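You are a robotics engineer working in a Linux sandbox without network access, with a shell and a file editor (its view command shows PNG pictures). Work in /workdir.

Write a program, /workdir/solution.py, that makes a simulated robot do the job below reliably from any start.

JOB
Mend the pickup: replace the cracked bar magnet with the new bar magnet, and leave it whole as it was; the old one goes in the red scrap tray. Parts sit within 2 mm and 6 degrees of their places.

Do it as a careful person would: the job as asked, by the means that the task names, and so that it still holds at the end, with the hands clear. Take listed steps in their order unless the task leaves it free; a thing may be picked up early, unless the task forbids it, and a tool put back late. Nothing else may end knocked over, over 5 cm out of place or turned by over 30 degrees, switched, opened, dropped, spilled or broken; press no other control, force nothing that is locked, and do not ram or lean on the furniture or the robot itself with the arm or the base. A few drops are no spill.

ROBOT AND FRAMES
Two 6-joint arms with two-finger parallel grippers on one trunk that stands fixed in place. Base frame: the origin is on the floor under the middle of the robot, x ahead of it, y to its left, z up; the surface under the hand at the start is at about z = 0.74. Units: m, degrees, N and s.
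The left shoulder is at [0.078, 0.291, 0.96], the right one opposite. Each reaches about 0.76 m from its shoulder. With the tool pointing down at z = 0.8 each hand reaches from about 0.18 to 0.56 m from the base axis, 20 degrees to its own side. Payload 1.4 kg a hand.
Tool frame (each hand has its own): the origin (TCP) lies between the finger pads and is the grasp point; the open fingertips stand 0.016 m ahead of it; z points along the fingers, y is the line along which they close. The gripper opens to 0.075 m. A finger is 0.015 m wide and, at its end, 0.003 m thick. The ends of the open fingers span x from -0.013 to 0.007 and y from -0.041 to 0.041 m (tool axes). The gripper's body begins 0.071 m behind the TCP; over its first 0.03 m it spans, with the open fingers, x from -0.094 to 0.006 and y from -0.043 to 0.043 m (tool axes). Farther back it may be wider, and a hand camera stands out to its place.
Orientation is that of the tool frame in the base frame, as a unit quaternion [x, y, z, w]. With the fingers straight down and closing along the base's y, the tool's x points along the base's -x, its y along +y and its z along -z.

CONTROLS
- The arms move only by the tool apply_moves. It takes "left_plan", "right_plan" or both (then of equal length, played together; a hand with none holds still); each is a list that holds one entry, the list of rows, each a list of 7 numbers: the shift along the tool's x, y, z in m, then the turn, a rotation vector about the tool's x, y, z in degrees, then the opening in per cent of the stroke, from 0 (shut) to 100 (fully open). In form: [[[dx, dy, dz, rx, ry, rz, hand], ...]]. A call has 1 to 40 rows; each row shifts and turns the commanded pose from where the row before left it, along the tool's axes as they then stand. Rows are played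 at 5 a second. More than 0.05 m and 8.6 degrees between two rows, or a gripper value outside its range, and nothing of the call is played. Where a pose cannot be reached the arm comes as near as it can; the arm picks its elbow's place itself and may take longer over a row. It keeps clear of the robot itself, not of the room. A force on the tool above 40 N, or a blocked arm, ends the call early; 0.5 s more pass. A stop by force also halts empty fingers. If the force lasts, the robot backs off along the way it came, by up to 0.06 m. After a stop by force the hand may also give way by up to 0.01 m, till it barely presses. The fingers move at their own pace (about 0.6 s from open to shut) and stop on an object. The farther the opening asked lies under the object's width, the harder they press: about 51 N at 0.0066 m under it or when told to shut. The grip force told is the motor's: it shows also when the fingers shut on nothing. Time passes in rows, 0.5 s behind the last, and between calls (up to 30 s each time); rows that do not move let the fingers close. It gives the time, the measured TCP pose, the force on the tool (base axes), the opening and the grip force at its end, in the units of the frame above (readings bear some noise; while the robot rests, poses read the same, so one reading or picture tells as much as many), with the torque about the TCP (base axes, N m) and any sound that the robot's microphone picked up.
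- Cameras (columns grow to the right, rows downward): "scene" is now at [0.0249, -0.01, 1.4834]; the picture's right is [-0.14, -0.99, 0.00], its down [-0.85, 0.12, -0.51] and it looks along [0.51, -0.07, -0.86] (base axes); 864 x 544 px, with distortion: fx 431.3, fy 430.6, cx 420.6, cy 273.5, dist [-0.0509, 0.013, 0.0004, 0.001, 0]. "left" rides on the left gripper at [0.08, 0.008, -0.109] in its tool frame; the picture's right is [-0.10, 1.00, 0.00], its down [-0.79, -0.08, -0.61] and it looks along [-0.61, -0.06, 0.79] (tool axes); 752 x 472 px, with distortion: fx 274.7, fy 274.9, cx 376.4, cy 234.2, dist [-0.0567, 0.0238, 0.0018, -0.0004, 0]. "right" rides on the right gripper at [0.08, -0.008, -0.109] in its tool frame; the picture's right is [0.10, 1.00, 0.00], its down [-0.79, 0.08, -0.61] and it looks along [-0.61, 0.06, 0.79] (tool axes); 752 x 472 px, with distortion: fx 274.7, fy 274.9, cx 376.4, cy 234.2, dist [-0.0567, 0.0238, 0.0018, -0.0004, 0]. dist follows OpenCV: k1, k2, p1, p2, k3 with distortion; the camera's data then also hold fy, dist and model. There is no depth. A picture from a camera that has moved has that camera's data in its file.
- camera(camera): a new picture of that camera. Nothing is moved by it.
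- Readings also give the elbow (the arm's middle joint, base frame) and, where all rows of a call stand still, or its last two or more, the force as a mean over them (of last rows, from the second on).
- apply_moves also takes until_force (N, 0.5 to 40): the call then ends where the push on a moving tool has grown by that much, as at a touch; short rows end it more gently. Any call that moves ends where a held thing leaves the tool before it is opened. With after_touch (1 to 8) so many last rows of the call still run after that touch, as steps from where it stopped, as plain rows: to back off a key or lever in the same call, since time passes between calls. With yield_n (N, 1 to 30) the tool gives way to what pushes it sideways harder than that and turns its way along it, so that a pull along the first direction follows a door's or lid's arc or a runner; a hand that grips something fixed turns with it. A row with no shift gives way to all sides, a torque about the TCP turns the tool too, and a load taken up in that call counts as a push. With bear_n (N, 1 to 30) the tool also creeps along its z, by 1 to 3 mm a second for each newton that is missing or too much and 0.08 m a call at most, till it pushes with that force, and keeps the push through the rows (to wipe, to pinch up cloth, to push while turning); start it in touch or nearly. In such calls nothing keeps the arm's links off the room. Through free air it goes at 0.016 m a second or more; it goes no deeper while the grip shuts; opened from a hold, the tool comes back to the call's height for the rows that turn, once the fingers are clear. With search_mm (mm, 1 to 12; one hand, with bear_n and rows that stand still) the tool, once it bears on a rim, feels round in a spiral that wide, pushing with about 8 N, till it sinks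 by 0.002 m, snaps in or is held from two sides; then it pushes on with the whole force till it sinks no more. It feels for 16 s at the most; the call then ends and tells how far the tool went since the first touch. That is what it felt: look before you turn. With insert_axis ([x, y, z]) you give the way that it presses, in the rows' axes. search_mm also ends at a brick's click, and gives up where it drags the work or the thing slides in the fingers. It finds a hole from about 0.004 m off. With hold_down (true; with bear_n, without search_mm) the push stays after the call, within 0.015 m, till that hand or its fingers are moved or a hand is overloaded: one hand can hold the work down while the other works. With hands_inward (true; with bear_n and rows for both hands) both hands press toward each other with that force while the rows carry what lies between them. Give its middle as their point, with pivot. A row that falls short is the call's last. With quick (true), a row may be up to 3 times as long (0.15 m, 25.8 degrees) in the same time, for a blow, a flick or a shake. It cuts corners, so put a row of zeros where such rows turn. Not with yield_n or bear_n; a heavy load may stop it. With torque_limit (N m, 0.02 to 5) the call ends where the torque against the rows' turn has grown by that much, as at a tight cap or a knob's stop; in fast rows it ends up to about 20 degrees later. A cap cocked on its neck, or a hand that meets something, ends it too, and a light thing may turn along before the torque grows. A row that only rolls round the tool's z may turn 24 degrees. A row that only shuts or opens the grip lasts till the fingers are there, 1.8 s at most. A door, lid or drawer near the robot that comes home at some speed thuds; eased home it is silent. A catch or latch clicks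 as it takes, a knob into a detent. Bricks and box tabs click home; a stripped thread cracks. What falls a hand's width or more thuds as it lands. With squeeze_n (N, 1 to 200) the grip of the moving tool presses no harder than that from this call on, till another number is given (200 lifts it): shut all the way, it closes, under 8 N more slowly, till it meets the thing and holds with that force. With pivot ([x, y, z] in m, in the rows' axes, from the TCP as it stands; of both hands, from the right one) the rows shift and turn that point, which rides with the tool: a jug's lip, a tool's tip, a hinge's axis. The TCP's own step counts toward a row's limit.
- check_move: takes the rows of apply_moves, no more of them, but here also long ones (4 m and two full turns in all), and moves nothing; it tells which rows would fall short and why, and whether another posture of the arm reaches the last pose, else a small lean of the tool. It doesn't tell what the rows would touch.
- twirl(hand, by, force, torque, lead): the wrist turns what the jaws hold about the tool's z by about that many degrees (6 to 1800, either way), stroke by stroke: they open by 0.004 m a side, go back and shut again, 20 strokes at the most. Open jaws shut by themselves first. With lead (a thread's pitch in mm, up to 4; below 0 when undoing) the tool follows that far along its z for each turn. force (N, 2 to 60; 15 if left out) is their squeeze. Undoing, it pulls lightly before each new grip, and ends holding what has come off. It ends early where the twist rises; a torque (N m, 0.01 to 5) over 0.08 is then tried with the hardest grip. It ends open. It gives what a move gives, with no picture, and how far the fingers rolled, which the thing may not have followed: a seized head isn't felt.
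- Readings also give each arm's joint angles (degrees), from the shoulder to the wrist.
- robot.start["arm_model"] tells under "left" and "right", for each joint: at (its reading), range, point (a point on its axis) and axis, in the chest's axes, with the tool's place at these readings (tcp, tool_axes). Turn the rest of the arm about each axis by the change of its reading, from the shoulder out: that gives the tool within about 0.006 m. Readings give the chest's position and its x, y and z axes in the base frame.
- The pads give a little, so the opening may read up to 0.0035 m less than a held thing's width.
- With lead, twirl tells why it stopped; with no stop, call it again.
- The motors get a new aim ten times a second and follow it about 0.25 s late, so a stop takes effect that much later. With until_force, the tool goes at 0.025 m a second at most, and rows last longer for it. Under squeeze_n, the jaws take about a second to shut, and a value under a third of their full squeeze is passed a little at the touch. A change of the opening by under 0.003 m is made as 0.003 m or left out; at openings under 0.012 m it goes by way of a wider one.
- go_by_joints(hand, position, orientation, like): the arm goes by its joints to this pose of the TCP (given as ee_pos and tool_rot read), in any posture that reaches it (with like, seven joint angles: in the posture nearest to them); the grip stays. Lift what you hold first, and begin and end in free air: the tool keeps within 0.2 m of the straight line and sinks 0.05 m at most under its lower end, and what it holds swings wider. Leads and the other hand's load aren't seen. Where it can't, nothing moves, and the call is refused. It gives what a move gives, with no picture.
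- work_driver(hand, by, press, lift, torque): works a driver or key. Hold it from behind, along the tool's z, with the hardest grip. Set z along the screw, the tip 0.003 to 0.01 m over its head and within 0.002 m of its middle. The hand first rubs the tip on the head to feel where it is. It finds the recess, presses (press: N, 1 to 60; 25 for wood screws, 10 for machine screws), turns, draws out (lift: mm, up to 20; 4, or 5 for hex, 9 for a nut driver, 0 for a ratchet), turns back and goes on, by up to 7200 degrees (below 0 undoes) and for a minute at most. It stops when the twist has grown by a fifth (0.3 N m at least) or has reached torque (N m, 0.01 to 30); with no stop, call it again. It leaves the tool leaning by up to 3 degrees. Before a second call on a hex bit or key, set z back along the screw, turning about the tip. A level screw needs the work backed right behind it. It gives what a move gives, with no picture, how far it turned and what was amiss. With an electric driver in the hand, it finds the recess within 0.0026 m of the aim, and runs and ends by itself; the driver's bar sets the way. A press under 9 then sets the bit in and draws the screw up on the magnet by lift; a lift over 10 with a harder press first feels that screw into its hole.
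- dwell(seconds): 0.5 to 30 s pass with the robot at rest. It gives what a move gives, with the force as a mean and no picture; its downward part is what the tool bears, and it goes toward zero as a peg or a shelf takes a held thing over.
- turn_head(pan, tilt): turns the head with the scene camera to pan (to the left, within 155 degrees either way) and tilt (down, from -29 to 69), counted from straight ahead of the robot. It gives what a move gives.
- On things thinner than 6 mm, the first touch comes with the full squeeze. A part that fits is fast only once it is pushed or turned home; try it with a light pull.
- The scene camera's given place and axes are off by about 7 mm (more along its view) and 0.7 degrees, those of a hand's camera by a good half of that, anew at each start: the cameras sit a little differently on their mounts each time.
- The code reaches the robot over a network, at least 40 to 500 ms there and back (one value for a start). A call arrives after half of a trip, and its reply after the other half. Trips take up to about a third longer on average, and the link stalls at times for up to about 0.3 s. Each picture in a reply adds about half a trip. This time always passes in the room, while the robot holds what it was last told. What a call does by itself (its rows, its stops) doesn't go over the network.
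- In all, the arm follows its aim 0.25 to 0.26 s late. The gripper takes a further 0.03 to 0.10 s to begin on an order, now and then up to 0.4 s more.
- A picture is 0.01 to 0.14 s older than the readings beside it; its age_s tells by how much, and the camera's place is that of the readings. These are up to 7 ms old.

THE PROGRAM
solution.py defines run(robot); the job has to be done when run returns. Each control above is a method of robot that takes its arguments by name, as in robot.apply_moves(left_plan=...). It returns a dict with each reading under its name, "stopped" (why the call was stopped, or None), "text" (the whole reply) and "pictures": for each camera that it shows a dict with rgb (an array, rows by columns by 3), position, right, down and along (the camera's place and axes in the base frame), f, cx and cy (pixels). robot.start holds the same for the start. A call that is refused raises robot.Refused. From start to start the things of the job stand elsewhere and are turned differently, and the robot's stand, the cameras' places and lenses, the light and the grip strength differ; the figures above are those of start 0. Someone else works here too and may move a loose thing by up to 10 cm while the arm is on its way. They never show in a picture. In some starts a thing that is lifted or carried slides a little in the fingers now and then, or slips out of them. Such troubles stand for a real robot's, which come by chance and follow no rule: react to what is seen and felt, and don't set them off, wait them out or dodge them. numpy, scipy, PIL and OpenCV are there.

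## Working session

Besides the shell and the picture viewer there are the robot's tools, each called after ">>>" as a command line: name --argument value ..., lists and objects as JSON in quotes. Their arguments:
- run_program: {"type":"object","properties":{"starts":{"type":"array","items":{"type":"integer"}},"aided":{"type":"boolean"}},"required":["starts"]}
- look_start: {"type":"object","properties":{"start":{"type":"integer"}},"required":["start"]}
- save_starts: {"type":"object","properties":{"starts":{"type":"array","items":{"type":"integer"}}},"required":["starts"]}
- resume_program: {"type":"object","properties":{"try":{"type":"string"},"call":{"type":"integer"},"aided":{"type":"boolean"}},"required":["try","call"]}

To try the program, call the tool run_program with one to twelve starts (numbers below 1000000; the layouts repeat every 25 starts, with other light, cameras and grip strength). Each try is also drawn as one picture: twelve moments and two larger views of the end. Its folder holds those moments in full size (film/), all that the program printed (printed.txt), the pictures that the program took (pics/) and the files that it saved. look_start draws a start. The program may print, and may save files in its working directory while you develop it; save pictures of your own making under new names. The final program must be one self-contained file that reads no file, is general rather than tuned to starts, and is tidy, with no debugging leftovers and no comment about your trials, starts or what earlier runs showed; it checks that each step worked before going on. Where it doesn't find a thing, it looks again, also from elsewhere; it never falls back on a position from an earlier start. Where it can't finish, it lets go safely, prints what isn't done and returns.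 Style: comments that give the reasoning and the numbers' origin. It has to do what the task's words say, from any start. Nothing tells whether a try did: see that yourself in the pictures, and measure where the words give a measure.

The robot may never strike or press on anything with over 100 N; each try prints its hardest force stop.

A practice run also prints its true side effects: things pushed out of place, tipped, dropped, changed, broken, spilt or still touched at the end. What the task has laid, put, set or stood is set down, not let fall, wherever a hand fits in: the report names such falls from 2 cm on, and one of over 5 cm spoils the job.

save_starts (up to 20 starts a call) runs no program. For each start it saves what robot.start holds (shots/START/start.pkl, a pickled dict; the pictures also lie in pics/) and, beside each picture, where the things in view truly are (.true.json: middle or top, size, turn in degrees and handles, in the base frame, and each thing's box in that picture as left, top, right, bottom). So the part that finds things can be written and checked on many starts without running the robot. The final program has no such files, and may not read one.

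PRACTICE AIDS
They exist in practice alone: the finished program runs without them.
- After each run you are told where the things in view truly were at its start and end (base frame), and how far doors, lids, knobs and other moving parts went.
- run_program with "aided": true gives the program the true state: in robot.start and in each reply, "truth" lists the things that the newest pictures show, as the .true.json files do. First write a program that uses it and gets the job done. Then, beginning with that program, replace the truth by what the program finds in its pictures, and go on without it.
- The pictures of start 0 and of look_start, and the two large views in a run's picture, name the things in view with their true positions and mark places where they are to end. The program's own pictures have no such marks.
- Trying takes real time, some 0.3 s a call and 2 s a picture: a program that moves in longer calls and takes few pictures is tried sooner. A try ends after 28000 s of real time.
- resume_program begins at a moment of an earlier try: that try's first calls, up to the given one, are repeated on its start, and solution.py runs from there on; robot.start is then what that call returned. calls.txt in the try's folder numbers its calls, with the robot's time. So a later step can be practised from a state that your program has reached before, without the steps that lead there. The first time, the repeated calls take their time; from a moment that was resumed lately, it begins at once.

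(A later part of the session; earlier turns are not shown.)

```bash
cd /workdir; wc -l src/*.py; cat mk.sh; cat src/a_geom.py src/b_shapes.py
```

```text
  146 src/a_geom.py
   66 src/b_shapes.py
  174 src/c_pic.py
  245 src/d_arm.py
  131 src/e_survey.py
  216 src/f_bench.py
  525 src/g_job.py
 1503 total
cd /workdir; cat src/*.py dev/hook.py > solution.py
if [ -n "$1" ]; then python3 -c "
import pickle,base64;S=pickle.load(open('runs/$1/states.pkl','rb'))
if $2 not in S:print(sorted(S))
print('_RESUME=%r;_CALL=$2;_GO_ON=${3:-0}'%base64.b64encode(S[$2]),file=open('solution.py','a'))"; fi
[ -n "$4" ] && cat $4 >> solution.py
python3 -c "import ast;ast.parse(open('solution.py').read())"
from collections import Counter
from contextlib import suppress
from functools import cache
from itertools import islice

import cv2
import numpy as np
from numpy.linalg import inv, norm
from scipy.spatial import ConvexHull
from scipy.spatial.transform import Rotation

MM = 0.001
DEG = np.pi / 180
ENDS = (1, -1)
TABLE = 0.74  # height of the table top, from the task


class Trouble(Exception):
    """A step did not work out; the text says what was seen."""


# ---------------------------------------------------------------- poses (4 x 4 matrices)

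def frame(position=(0, 0, 0), turn=(0, 0, 0)):
    """The pose with this position (m) and rotation vector (rad)."""
    pose = np.eye(4)
    pose[:3, :3] = cv2.Rodrigues(np.array(turn, float))[0]
    pose[:3, 3] = position
    return pose


def twist(pose):
    """Position and rotation vector of a pose, as six numbers."""
    return np.r_[pose[:3, 3], Rotation.from_matrix(pose[:3, :3]).as_rotvec()]


def apply(pose, points):
    return points @ pose[:3, :3].T + pose[:3, 3]


def heading(pose):
    """The direction of a thing's long (x) axis, seen from above."""
    return np.arctan2(pose[1, 0], pose[0, 0])


def flat(x, y, yaw, z=TABLE):
    """The pose of a thing that lies level."""
    return frame((x, y, z), (0, 0, yaw))


def levelled(pose, z=TABLE):
    return flat(*pose[:2, 3], heading(pose), z)


def raised(pose, height):
    return frame((0, 0, height)) @ pose


def turned(pose, quarters):
    """The pose after so many quarter turns about its own z."""
    return pose @ frame(turn=(0, 0, quarters * np.pi / 2))


def aligned(pose, other):
    """The pose of a thing that looks the same from both ends, turned so that it heads like the other."""
    return turned(pose, 2 * (pose[:2, 0] @ other[:2, 0] < 0))


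def spread(x, y, z, roll, pitch, yaw):
    """How far a pose may be off along and about its own axes, from mm and degrees."""
    return np.r_[np.multiply((x, y, z), MM), np.multiply((roll, pitch, yaw), DEG)]


# ---------------------------------------------------------------- shapes (sizes in mm)

def ring(half_x, half_y, z, radius=0, at=(0, 0)):
    """A level rectangle with rounded corners, anticlockwise."""
    arc = np.linspace(0, np.pi / 2, 1 if radius == 0 else 4 if radius < 8 else 7)
    points = np.array([(at[0] + i * (half_x - radius) + radius * np.cos(a + k * np.pi / 2),
                        at[1] + j * (half_y - radius) + radius * np.sin(a + k * np.pi / 2), z)
                       for k, (i, j) in enumerate([(1, 1), (-1, 1), (-1, -1), (1, -1)]) for a in arc])
    return points[norm(points - np.roll(points, 1, 0), axis=1) > 1e-6] * MM


def block(half_x, half_y, bottom, top, edges, radius=0, at=(0, 0)):
    """An upright piece of a shape; edges names those of its edges that show well."""
    return ring(half_x, half_y, bottom, radius, at), ring(half_x, half_y, top, radius, at), edges


def disc(radius, z, at):
    """A circle on a face: a hole or a screw head."""
    return block(radius, radius, z, z, "top", radius, at)


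def walls(half_x, half_y, height):
    """Four thin walls, which hide things and are kept clear of, but have no edges to look for."""
    return [piece for i in ENDS for piece in (block(0.8, half_y, 0, height, "", at=(half_x * i, 0)),
                                              block(half_x, 0.8, 0, height, "", at=(0, half_y * i)))]


class Shape:
    """Convex pieces, each spanned between two rings, with points every 2 mm along their edges.

    Of a piece's edges the "top" ones show from all sides; "rim" (the same), "foot" and "side" ones show
    only on its outline, where one of the two faces that meet there is turned to the eye."""

    def __init__(self, pieces, pose=np.eye(4)):
        self.pieces, self.solids, samples = [(apply(pose, a), apply(pose, b), edges) for a, b, edges in pieces], [], []
        for low, high, edges in self.pieces:
            after_low, after_high = np.roll(low, -1, 0), np.roll(high, -1, 0)
            wall = np.cross(after_low - low, high - low)
            up = np.tile(pose[:3, 2], (len(low), 1))
            lines = {"top": zip(high, after_high, 0 * up, 0 * up), "rim": zip(high, after_high, wall, up),
                     "foot": zip(low, after_low, wall, -up), "side": zip(low, high, wall, np.roll(wall, 1, 0))}
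            for a, b, face_a, face_b in (line for kind in lines if kind in edges for line in lines[kind]):
                count = max(1, int(norm(b - a) / (2 * MM)))
                samples += [(a + (b - a) * (k + 0.5) / count, (b - a) / norm(b - a), face_a, face_b)
                            for k in range(count)]
            if (high != low).any() and "hollow" not in edges:
                self.solids.append(np.unique(ConvexHull(np.r_[low, high]).equations.round(7), axis=0))
        self.points, self.along, self.face_a, self.face_b = np.reshape(samples, (-1, 4, 3)).transpose(1, 0, 2)
        self.corners = np.vstack([np.r_[low, high] for low, high, _ in self.pieces])
        self.size = self.corners.max(0)  # half its length, half its width, and its height

    def on_side(self):
        """The shape rolled over by a quarter turn, so that its underside faces along y."""
        return Shape(self.pieces, frame((0, self.size[2] / 2, self.size[1]), (np.pi / 2, 0, 0)))

    def hides(self, eye, points, grow):
        """Which points have a piece, grown by so much, between them and the eye."""
        hidden = np.zeros(len(points), bool)
        for planes in self.solids:
            a = planes[:, :3] @ eye + planes[:, 3] - grow
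            b = points @ planes[:, :3].T + planes[:, 3] - grow
            cut = a / np.where(a == b, 1e-12, a - b)
            enter = np.where((a > 0) & (b <= 0), cut, 0).max(1)
            leave = np.where((a <= 0) & (b > 0), cut, 1).min(1)
            hidden |= (enter < leave) & ~((a > 0) & (b > 0)).any(1)
        return hidden

    def distance(self, points):
        """A lower bound, up to 0.05 m, on the distance of the nearest of these points; negative inside."""
        points = points[((points > self.corners.min(0) - 0.05) & (points < self.size + 0.05)).all(1)]
        return min((points @ p[:, :3].T + p[:, 3]).max(1).min(initial=0.05) for p in self.solids)


# All sizes were measured in hand-camera pictures. A thing's frame lies in the middle of its
# underside, with x along its length.
BOARD = [block(70, 34.8, 0, 14.8, "top foot side"), block(47, 20.8, 16, 27.4, "top foot"),
         *(disc(3.9, 15.9, (59.2 * i, 24 * j)) for i in ENDS for j in ENDS)]
BASEPLATE = [block(40.7, 14.9, 28, 29.3, "top", 5.7),
             *(block(4.9, 11.9, 29.5, 36, "top foot side", at=(33.7 * i, 0)) for i in ENDS),  # spacers
             *(block(1.9, 1.9, 36, 43, "side", 1.9, (34.6 * i, 0)) for i in ENDS),  # pins
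             *(block(4.9, 1.75, 29.5, 32.8, "top", at=(23.9 * i, 8.65 * j)) for i in ENDS for j in ENDS)]
BARE_BOARD = Shape(BOARD)
MAGNET = Shape([block(27.65, 6.15, 0.35, 5.65, "rim foot side")])  # the outline of a 56 x 12 x 6 bar with eased edges
BOBBIN = Shape([block(40.2, 14.55, 0, 11.3, "rim foot", 13.1)])  # black, so that only its outline shows
COVER = Shape([block(43.6, 18, 0, 22, "top foot side", 6.3), *(disc(3.1, 22, (9.86 * (k - 2.5), 0)) for k in range(6))])
# The thin cover narrows in a grip, so there only its holes and its ends tell where it is.
HELD_COVER = Shape([block(43.6, 18, 0, 22, "", 6.3), *COVER.pieces[1:],
                    *(block(0, 11, 0, 22, "top foot hollow", at=(43.6 * i, 0)) for i in ENDS)])
# Upside down it shows its rim, and its holes between its walls.
OPEN_COVER = Shape([block(43.6, 18, 0, 22, "top foot side hollow", 6.3), *walls(42.4, 16.8, 22),
                    *(disc(3.1, 1, (9.86 * (k - 2.5), 0)) for k in range(6))])
TRAY_OUTLINE = Shape([(ring(63.8, 42.8, 0, 5.5), ring(65, 45, 22, 7.9), "rim foot side hollow")])
TRAY = Shape([*TRAY_OUTLINE.pieces, block(62, 42.3, 23.5, 23.5, "top", 6), *walls(62.8, 42, 22)])
REST = Shape([block(25, 16, 0, 8, "top")])
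# The leaflet is an A3 sheet that leans back on a prop; its frame lies 20 mm behind its front foot.
LEAFLET = Shape([(ring(211, 96.5, 0, at=(0, 76.5)), ring(211, 1, 261, at=(0, 133)), "top foot side")])
# The window sill overhangs the table at the height of a wrist; it is given in the frame of the fixed pickup.
SILL = Shape([block(600, 92, 211, 236, "top foot side", at=(752, 200))])
# The robot keeps a hand's camera 0.17 m ahead of its middle, up to 0.85 m high; it reads that place to 15 mm.
BODY = Shape([block(185, 600, 0, 865, "")])
# The wrist's motor stands out from the last joint's axis, on the side away from the shoulder.
MOTOR = Shape([block(40, 33, -200, -133, "top foot side", at=(-70, 0))])

CRACKED, NEW = "cracked magnet", "new magnet"
THINGS = {"leaflet": LEAFLET, "tray": TRAY, "rest": REST, "sill": SILL, "body": BODY}
# The shapes of each part as it lies upright, on its side and upside down.
UPRIGHT, ON_SIDE, UPSIDE_DOWN = range(3)
PARTS = {"cover": (COVER, COVER.on_side(), OPEN_COVER), "bobbin": (BOBBIN, BOBBIN.on_side(), BOBBIN),
         **dict.fromkeys((NEW, CRACKED), (MAGNET, MAGNET.on_side()))}
SEATS = {NEW: 29.5 * MM, CRACKED: 29.5 * MM, "bobbin": 36 * MM, "cover": 28 * MM}  # heights over the table
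WHOLE = [NEW, "bobbin", "cover"]  # from the bottom up, as the leaflet shows them


@cache
def pickup(*names):
    """The pickup on its board with these parts in place."""
    return Shape(BOARD + BASEPLATE + [(low + (0, 0, SEATS[name]), high + (0, 0, SEATS[name]), edges)
                                      for name in names for low, high, edges in PARTS[name][UPRIGHT].pieces])


def fingers(opening):
    """Both fingers in the tool frame, from their sections (z, x from, x to, thickness)."""
    pieces = []
    for side in ENDS:
        root, bend, tip = (ring((x1 - x0) / 2, t / 2, z, at=((x0 + x1) / 2, side * (opening / MM + t + 0.6) / 2))
                           for z, x0, x1, t in [(-40, -44, 7.1, 18.8), (-12, -26.6, 7, 7.2), (16, -6.8, 6.4, 2.5)])
        pieces += [(root, bend, "side"), (bend, tip, "side top")]
    return Shape(pieces)


@cache
def whole_hand(opening):
    """The fingers with their carriers, the gripper's body, the wrist and the camera, in the tool frame."""
    edges = "top foot side"
    return Shape([*fingers(opening).pieces, block(38, opening / MM / 2 + 38, -71, -52, edges, at=(-31, 0)),
                  block(50, 43, -101, -71, edges, at=(-44, 0)), block(45, 45, -280, -101, edges, 45, (-44, 0)),
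                  block(18, 24, -128, -92, edges, at=(83, 0))])
```

```bash
cd /workdir; cat src/c_pic.py src/d_arm.py
```

```text
# ---------------------------------------------------------------- finding a known shape in a picture

class Picture:
    """A picture, and the pose of its camera in the base frame."""

    def __init__(self, data, pose=None):
        self.rgb = cv2.GaussianBlur(data["rgb"].astype(np.float32), (0, 0), 0.6)
        # Grain is mostly one of brightness, so differences of colour count for more at an edge.
        self.vivid = self.rgb + 2 * (self.rgb - self.rgb.mean(2, keepdims=True))
        self.size = np.array(self.rgb.shape[1::-1])
        self.focal = np.array([data["f"], data["fy"]])
        self.centre = np.array([data["cx"], data["cy"]])
        self.dist = np.array(data["dist"], float)
        axes = Rotation.from_matrix(np.array([data["right"], data["down"], data["along"]]).T)
        self.pose = frame(data["position"], axes.as_rotvec()) if pose is None else pose
        self.in_front = []  # (shape, pose, margin) of things that may hide what is sought

    def move(self, pose):
        """The camera turned out to be at this pose; what is in front of it goes along."""
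        self.in_front = [(shape, pose @ inv(self.pose) @ place, margin) for shape, place, margin in self.in_front]
        self.pose = pose

    def project(self, pose, points):
        """The pixels of points that are given in the frame pose."""
        x, y, z = apply(inv(self.pose) @ pose, points).T
        x, y = x / np.maximum(z, 0.01), y / np.maximum(z, 0.01)
        k1, k2, p1, p2, k3 = self.dist
        r = x * x + y * y
        scale = 1 + r * (k1 + r * (k2 + r * k3))
        return np.c_[x * scale + 2 * p1 * x * y + p2 * (r + 2 * x * x),
                     y * scale + 2 * p2 * x * y + p1 * (r + 2 * y * y)] * self.focal + self.centre

    def on_level(self, pixels, z):
        """Where the rays of these pixels meet the height z, as x and y."""
        plain = (np.reshape(pixels, (-1, 1, 2)) - self.centre) / self.focal
        rays = cv2.undistortPoints(plain, np.eye(3), self.dist)[:, 0]
        rays = np.c_[rays, np.ones(len(rays))] @ self.pose[:3, :3].T
        eye = self.pose[:3, 3]
        return eye[:2] + rays[:, :2] * (z - eye[2]) / np.minimum(rays[:, 2:], -1e-3)

    def shows(self, pose, points):
        """Which points lie in the picture with nothing known in front of them."""
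        pixels = self.project(pose, points)
        seen = ((pixels > 3) & (pixels < self.size - 4)).all(1)
        for shape, place, margin in self.in_front:
            back = inv(place)
            seen &= ~shape.hides((back @ self.pose)[:3, 3], apply(back @ pose, points), margin)
        return seen

    def visible_edges(self, shape, pose):
        """The points and directions of the shape's edges that this camera sees."""
        eye = (inv(pose) @ self.pose)[:3, 3]
        view = eye - shape.points
        keep = np.flatnonzero((shape.face_a * view).sum(1) * (shape.face_b * view).sum(1) <= 0)
        keep = keep[~shape.hides(eye, shape.points[keep], -0.2 * MM)]
        keep = keep[self.shows(pose, shape.points[keep])]
        return shape.points[keep], shape.along[keep]

    def edge_normals(self, pose, points, along):
        pixels = self.project(pose, points)
        step = self.project(pose, points + 0.1 * MM * along) - pixels
        return pixels, step[:, ::-1] * (-1, 1) / (norm(step, axis=1)[:, None] + 1e-12)

    def colours(self, pixels):
        return cv2.remap(self.vivid, pixels.astype(np.float32), None, cv2.INTER_LINEAR,
                         borderMode=cv2.BORDER_REPLICATE)

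    def nearest_edges(self, pixels, normals, reach):
        """For each pixel the best edge within reach along its normal, and how clear it is (0 to 1)."""
        steps = np.arange(-reach - 1.5, reach + 1.51, 0.5)
        lines = pixels[:, None] + steps[:, None] * normals[:, None]
        beside = (normals[:, ::-1] * (-1, 1))[:, None]
        profile = sum(self.colours(lines + k * beside) for k in (-1, 0, 1)) / 3
        slope = norm(profile[:, 2:] - profile[:, :-2], axis=2)
        before, here, after, steps = slope[:, :-2], slope[:, 1:-1], slope[:, 2:], steps[2:-2]
        merit = ((here >= before) & (here > after)) * np.sqrt(here) * np.exp(-(steps / reach) ** 2)
        best = np.arange(len(pixels)), merit.argmax(1)
        a, b, c = before[best], here[best], after[best]
        offset = steps[best[1]] + 0.25 * (a - c) / np.minimum(a - 2 * b + c, -1e-6)  # top of a parabola
        clear = (merit[best] > 0) * np.clip((b - 4) / 16, 0, 1)  # grain reaches 4 grey levels a pixel
        return pixels + (clear > 0)[:, None] * offset[:, None] * normals, clear

    def fit(self, shape, pose, expected, doubt, reaches=(4, 2.5, 1.5, 1.5)):
        """Pull the shape's edges onto the picture's, held to the expected pose within its doubt.

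        Returns the pose and the share of the visible edges that then lie on an edge."""
        for reach in reaches:
            points, along = self.visible_edges(shape, pose)
            if len(points) < 15:
                return pose, 0.0
            pixels, normals = self.edge_normals(pose, points, along)
            found, clear = self.nearest_edges(pixels, normals, reach)

            def misfit(trial):
                return ((self.project(trial, points) - found) * normals).sum(1)

            error = misfit(pose)
            slopes = np.array([misfit(pose @ frame(d[:3], d[3:])) - error for d in 1e-5 * np.eye(6)]).T / 1e-5
            off, step = twist(inv(expected) @ pose), np.zeros(6)
            for _ in range(4):
                weight = clear / (1 + ((error + slopes @ step) / (0.3 * reach)) ** 2)
                step = -np.linalg.solve(slopes.T @ (slopes * weight[:, None]) + np.diag(doubt ** -2),
                                        slopes.T @ (weight * error) + off * doubt ** -2)
            pose = pose @ frame(step[:3], step[3:])
        return pose, float(np.mean(np.sqrt(clear) * np.exp(-(misfit(pose) / 0.8) ** 2)))

    def edge_maps(self):
        """How much of an edge there is near each pixel, for eight directions of its normal."""
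        dx, dy = (cv2.Sobel(self.vivid, cv2.CV_32F, i, 1 - i, scale=1 / 8) for i in (1, 0))
        xx, xy, yy = (dx * dx).sum(2), (dx * dy).sum(2), (dy * dy).sum(2)
        turns = np.arange(8, dtype=np.float32) * np.float32(np.pi / 8)
        across = [np.sqrt(np.abs(c * c * xx + 2 * c * s * xy + s * s * yy))
                  for c, s in zip(np.cos(turns), np.sin(turns))]
        pure = [np.maximum(across[k] - 1.5 * across[k - 4], 0) for k in range(8)]
        return np.array([cv2.GaussianBlur(p / (p + 8), (0, 0), 1.2) for p in pure])

    def locate(self, shape, expected, doubt, guesses=60, colour=None):
        """Search for the shape within the doubt about the expected pose; returns what fit returns.

        Each guess at its pose is slid over the picture, and the best few are fitted. As the outline changes
        with the place, the later guesses are made round the best one so far. Given a mask of the shape's
        colour, a match counts only as far as the shape's top lies on that mask."""
        points, along = self.visible_edges(shape, expected)
        if len(points) < 15:
            return expected, 0.0
        middle = points.mean(0)
        few = slice(None, None, 1 + len(points) // 150)
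        points, along = points[few], along[few]
        # The shifts square to the line of sight that move the shape by one column and one row.
        sight = (inv(expected) @ self.pose)[:3, 3] - middle
        rate = (self.project(expected, middle + MM * np.eye(3)) - self.project(expected, middle[None])).T / MM
        per_pixel = inv(np.vstack([rate, sight]))[:, :2]
        half = np.clip(3 * norm(rate * doubt[:3], axis=1), 3, 70).astype(int)
        pad = 140
        if not hasattr(self, "maps"):
            self.maps = np.pad(self.edge_maps(), ((0, 0), (pad, pad), (pad, pad)), constant_values=0.1)
        top = shape.size * [(x, y, 1) for x in np.linspace(-0.7, 0.7, 6) for y in (-0.5, 0.5)]
        colour = None if colour is None else np.pad(colour.astype(np.float32), pad)

        def mean_at(maps, pixels, half_u, half_v):
            pixels = np.clip(pixels.round(), -60, self.size + 60).astype(int) + pad
            return sum(values[v - half_v:v + half_v + 1, u - half_u:u + half_u + 1]
                       for values, (u, v) in zip(maps, pixels)) / len(pixels)

        def in_colour(pose, half_u=0, half_v=0):
            if colour is None:
                return np.ones(1)
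            return np.minimum(1, mean_at([colour] * len(top), self.project(pose, top), half_u, half_v) / 0.65)

        def slide(guess, half_u, half_v):
            pixels, normals = self.edge_normals(expected @ guess, points, along)
            ways = np.round(np.arctan2(normals[:, 1], normals[:, 0]) * 8 / np.pi).astype(int) % 8
            score = mean_at([self.maps[way] for way in ways], pixels, half_u, half_v)
            score = score * in_colour(expected @ guess, half_u, half_v)
            shifts = np.stack(np.meshgrid(np.arange(-half_u, half_u + 1), np.arange(-half_v, half_v + 1)), -1)
            shifts = shifts @ per_pixel.T
            score = score - 0.002 * (((shifts + guess[:3, 3]) / doubt[:3]) ** 2).sum(2)
            best = np.unravel_index(score.argmax(), score.shape)
            return score[best] - 0.002 * np.sum((twist(guess) / doubt)[3:] ** 2), frame(shifts[best]) @ guess

        ranked = [slide(np.eye(4), *half)]
        for k, step in enumerate(np.random.default_rng(0).normal(size=(2 * guesses, 6)) * doubt):
            near = k >= guesses
            start = ranked[k % 5][1] if near else np.eye(4)
            if near:
                step = step * 0.5
                step[:3] = sight * (step[:3] @ sight) / (sight @ sight)
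            guess = start @ frame(middle + step[:3], step[3:]) @ frame(-middle)
            ranked = sorted([*ranked, slide(guess, *np.minimum(half, 15 if near else 70))], key=lambda entry: -entry[0])
        fits = [self.fit(shape, expected @ guess, expected, doubt) for _, guess in ranked[:2 + guesses // 15]]
        return max(((pose, match * in_colour(pose).item()) for pose, match in fits),
                   key=lambda fit: fit[1] - 0.003 * np.sum((twist(inv(expected) @ fit[0]) / doubt) ** 2))


# ---------------------------------------------------------------- one arm

WRIST = np.array([-44, 0, -166]) * MM  # where the last two joints' axes meet, in the tool frame


def tool_pose(position, yaw, lean):
    """The tool pointing down, its camera toward the robot at yaw 0, leaning toward the camera by lean."""
    return frame(position, (0, 0, yaw)) @ frame(turn=(0, np.pi - lean, 0))


class Arm:
    """Moves one arm smoothly, making up for its joints' friction, and looks through its camera."""

    # Half of each joint's dead band and play (degrees): so far its aim must lead before the tool follows.
    BAND = np.array([0.33, 0.95, 0.3, 0.2, 0.36, 0.32])
    # The least turn of each joint that is worth carrying its aim across that band.
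    LEAST = np.array([0.05, 0.15, 0.15, 0.15, 0.15, 0.15])

    def __init__(self, robot, hand):
        self.robot, self.hand = robot, hand
        start = robot.start
        model = start["arm_model"][hand]
        self.used = [k for k, axis in enumerate(model["axis"]) if norm(axis) > 0.5]  # of seven, one is a blank
        chest = np.array(start["chest axes"]).T
        self.model_angles, self.limits = (np.array(model[key])[self.used] for key in ("at", "range"))
        self.pivots = np.array(model["point"])[self.used] @ chest.T + start["chest position"]
        self.axes = np.array(model["axis"])[self.used] @ chest.T
        self.axes /= norm(self.axes, axis=1)[:, None]
        self.model_tool = frame(chest @ model["tcp"] + start["chest position"],
                                Rotation.from_matrix(chest @ np.array(model["tool_axes"]).T).as_rotvec())
        self.error = np.eye(4)  # shift, and turn about the TCP, from the read pose to the seen one
        self.read(start)
        self.aim = self.angles.copy()  # the joint angles of the commanded pose
        self.lag = np.zeros(6)  # by how much the aim leads the joints in free air
        self.slack = np.zeros(6)  # where each joint stands in its dead band, from -1 to 1
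        self.grip = 100.0
        self.mount = inv(self.reading) @ Picture(start["pictures"][hand]).pose
        self.mount_match = 0.0
        self.find_mount(start["pictures"][hand])

    def find_mount(self, data):
        """The camera sits some millimetres off its given place; the fingers in its picture tell where."""
        picture = Picture(data, self.mount)
        seen, match = picture.locate(fingers(self.opening), np.eye(4), spread(4, 4, 4, 0.4, 0.4, 0.4), 45)
        if match > self.mount_match:
            self.mount, self.mount_match = inv(seen) @ self.mount, match

    def forward(self, angles):
        """The tool's pose at these joint angles, and its Jacobian (per radian)."""
        moved, pivots, axes = np.eye(4), [], []
        for axis, pivot, angle in zip(self.axes, self.pivots, (angles - self.model_angles) * DEG):
            pivots.append(apply(moved, pivot))
            axes.append(moved[:3, :3] @ axis)
            turn = frame(turn=axis * angle)
            turn[:3, 3] = pivot - turn[:3, :3] @ pivot
            moved = moved @ turn
        pose = moved @ self.model_tool
        return pose, np.r_[np.cross(axes, pose[:3, 3] - pivots).T, np.transpose(axes)]

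    def solve(self, reading, angles):
        """Joint angles near the given ones at which the tool reads so; None if out of reach."""
        for _ in range(30):
            pose, jacobian = self.forward(angles)
            miss = np.r_[reading[:3, 3] - pose[:3, 3], twist(reading @ inv(pose))[3:]]
            if norm(miss) < 2e-5:
                return angles
            step = np.linalg.solve(jacobian.T @ jacobian + 1e-6 * np.eye(6), jacobian.T @ miss)
            angles = np.clip(angles + step / max(1, np.abs(step).max() / 0.4) / DEG, *self.limits.T)
        return None

    def reach(self, pose):
        """Joint angles for this true pose, from the elbow-up posture; None if out of reach."""
        reading = self.corrected(pose, -1)
        if norm(apply(reading, WRIST) - self.pivots[0]) > 0.62:  # more than the arm's links add up to
            return None
        return self.solve(reading, np.array([0.0, 20, 90, 60, 90, 0]))

    def motor(self, angles):
        """The pose of the wrist's motor in the tool frame; it stays behind as the tool rolls."""
        return frame((WRIST[0], 0, 0), (0, 0, -angles[5] * DEG * (self.axes[5] @ self.model_tool[:3, 2])))

    def corrected(self, pose, sign=1):
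        """A read pose as it truly is, or with sign -1 a true pose as it will read."""
        error = self.error if sign > 0 else frame(*-twist(self.error).reshape(2, 3))
        result = error @ pose
        result[:3, 3] = pose[:3, 3] + error[:3, 3]
        return result

    @property
    def pose(self):
        return self.corrected(self.reading)

    def learn_pose(self, pose, reading=None):
        """The tool was seen to be at this pose, at its present reading or at an earlier one."""
        reading = self.reading if reading is None else reading
        self.error = pose @ inv(reading)
        self.error[:3, 3] = pose[:3, 3] - reading[:3, 3]

    def read(self, reply):
        self.reply = reply
        self.opening, self.push = reply[self.hand + "_opening"], reply[self.hand + "_wrist_force"][2]
        self.reading = frame(reply[self.hand + "_ee_pos"],
                             Rotation.from_quat(reply[self.hand + "_tool_rot"]).as_rotvec())
        rounded = np.array(reply[self.hand + "_joint angles"])[self.used]
        exact = self.solve(self.reading, rounded)
        self.angles = rounded if exact is None else exact

    def play(self, aims, **options):
        """Play one row for each of these aims."""
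        poses = [self.forward(angles)[0] for angles in [self.aim, *aims]]
        rows = [[*(twist(inv(a) @ b) / (1, 1, 1, DEG, DEG, DEG)).tolist(), self.grip]
                for a, b in zip(poses, poses[1:])]
        self.read(self.robot.apply_moves(**{self.hand + "_plan": [rows]}, **options))
        self.aim = aims[-1].copy()
        if self.reply["stopped"] or "out of reach" in self.reply["text"]:
            self.aim = self.angles + self.lag  # the robot has given up the rest of the command
            raise Trouble(f"the {self.hand} arm stopped: {self.reply['stopped'] or 'out of reach'}")

    def follow(self, waypoints, contact=False):
        """Go along these joint angles, easing in and out, since an abrupt stop leaves the arm swinging.

        With contact, what the arm falls short by is put down to a touch and not to its own sag."""
        path = np.array([self.angles, *waypoints])
        poses = [self.forward(angles)[0] for angles in path]
        steps = np.array([twist(inv(a) @ b) for a, b in zip(poses, poses[1:])])
        rows = np.max([norm(steps[:, :3], axis=1) / 0.018, norm(steps[:, 3:], axis=1) / (4 * DEG),
                       np.abs(np.diff(path, axis=0)).max(1) / 4], axis=0)
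        marks = np.r_[0, np.cumsum(rows + 1e-6)]
        if marks[-1] > 45:  # too much for the 40 rows of one call
            self.follow(waypoints[:len(waypoints) // 2], contact)
            return self.follow(waypoints[len(waypoints) // 2:], contact)
        count = int(np.clip(marks[-1] + 5, 5, 38))
        eased = marks[-1] * (1 - np.cos(np.pi * np.arange(count + 1) / count)) / 2
        track = np.array([np.interp(eased, marks, column) for column in path.T]).T
        before, slack, aims = self.angles, self.slack, []
        for a, b in zip(track, track[1:]):
            slack = np.clip(slack + np.clip(2 * (b - a) / self.LEAST, -1, 1), -1, 1)
            aims.append(b + self.lag + (slack - self.slack) * self.BAND)
        self.play(aims + aims[-1:] * 2)
        lag = aims[-1] - track[-1] if contact else self.aim - self.angles
        within = np.clip(self.slack + (lag - self.lag) / self.BAND, -1, 1)
        moved = self.angles - before
        self.slack = np.where((np.abs(track - before).max(0) > 1) | contact, slack,
                              np.where(np.abs(moved) > 0.12, np.sign(moved), within))
        self.lag = lag

    def line(self, start, goal, angles):
        """Joint angles along the straight way between two true poses; None if it leaves the reach."""
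        turn = twist(inv(start) @ goal)[3:]
        count = 1 + int(max(norm(goal[:3, 3] - start[:3, 3]) / 0.01, norm(turn) / (10 * DEG)))
        way = []
        for share in np.arange(1, count + 1) / count:
            pose = start @ frame(turn=turn * share)
            pose[:3, 3] += share * (goal[:3, 3] - start[:3, 3])
            angles = self.solve(self.corrected(pose, -1), angles)
            if angles is None:
                return None
            way.append(angles)
        return way

    def move(self, goal, contact=False):
        way = self.line(self.pose, goal, self.angles)
        if way is None:
            raise Trouble(f"the {self.hand} arm does not reach {goal[:3, 3].round(3)}")
        self.follow(way, contact)

    def retreat(self, shift):
        """Move by this shift; where the arm is too stretched for that, toward the shoulder as well."""
        inward = (self.pivots[0] - self.pose[:3, 3]) * (1, 1, 0)
        for share in 0, 0.25, 0.5, 1, 2:
            goal = frame(shift + share * norm(shift) * inward / norm(inward)) @ self.pose
            if way := self.line(self.pose, goal, self.angles):
                return self.follow(way)
        raise Trouble(f"the {self.hand} arm cannot draw back")

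    def nudged(self, goal, angles):
        """Joint angles for the goal's place and heading, with the two stickiest joints left where they are."""
        goal, angles, wanted, free = self.corrected(goal, -1), angles.copy(), [0, 1, 2, 5], [0, 2, 3, 5]
        # With the hand nearly in line with the forearm, the other joints cannot do without them.
        if abs(np.linalg.det(self.forward(angles)[1][wanted][:, free])) < 0.005:
            wanted = free = list(range(6))
        for _ in range(4):
            pose, jacobian = self.forward(angles)
            miss = np.r_[goal[:3, 3] - pose[:3, 3], twist(goal @ inv(pose))[3:]]
            angles[free] += np.linalg.solve(jacobian[wanted][:, free], miss[wanted]) / DEG
        return angles

    def nudge(self, goal, contact=False):
        """A small step, which is the more exact for letting the tool tilt a little."""
        angles = self.nudged(goal, self.angles)
        self.follow([np.where(np.abs(angles - self.angles) < self.LEAST, self.angles, angles)], contact)

    def poise(self, goal, start):
        """Go to the start pose, but with the sticky joints set for the goal, so that nudges get there."""
        angles = self.reach(goal)
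        if angles is None:
            raise Trouble(f"the {self.hand} arm does not reach {goal[:3, 3].round(3)}")
        self.follow([self.nudged(start, angles)])

    def slanted(self, pose, height):
        """The pose so high up the best way down to it, which slants toward the shoulder.

        Elbow and wrist stray together by some millimetres, but along this line, so it decides only when
        the tool gets there and not where."""
        out = pose[:2, 3] - self.pivots[0, :2]
        return frame(height * np.r_[0.45 * out / norm(out), 1]) @ pose

    def sink(self, goal, entry, depth):
        """Go down, at most by depth past the goal, until something bears the hand; returns whether it does.

        The way slants until it is past the height entry over the goal."""
        free = self.push
        for aim in np.arange(entry - 5 * MM, -depth - 12 * MM, -4.5 * MM):
            before = self.pose[2, 3] - goal[2, 3]
            inside = before < entry - 1.5 * MM
            self.nudge(raised(goal, aim) if inside else self.slanted(raised(goal, entry), aim - entry), contact=True)
            height, pressed = self.pose[2, 3] - goal[2, 3], self.push - free
            # In free air the force wavers by 2 N and the hand stays up to 4 mm behind its aim. A leaning wrist
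            # folds rather than press much harder, so the two are added up.
            if pressed > 5.5 or (before - height < 2 * MM and pressed + (height - aim) / MM > 7):
                return True
            if height < -depth:
                break
        return False

    def bear(self, force, **options):
        """Let the robot push straight down with this force (N), for 4 s."""
        self.play([self.aim] * 20, bear_n=force, insert_axis=(-self.reading[2, :3]).tolist(), **options)
        self.aim = self.angles + self.lag  # once the push is taken off again, its own aim is back here

    def relax(self):
        """Stop pressing: aim at where the hand is."""
        self.follow([self.angles], contact=True)

    def set_opening(self, opening, **options):
        self.grip = float(np.clip(100 * opening / 0.075, 0, 100))
        self.play([self.aim], **options)

    def look(self):
        """A picture from the hand's camera, in which the fingers are known to be in the way."""
        picture = Picture(self.robot.camera(camera=self.hand)["pictures"][self.hand], self.pose @ self.mount)
        picture.in_front = [(fingers(self.opening), self.pose, 0.8 * MM)]
        return picture
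```

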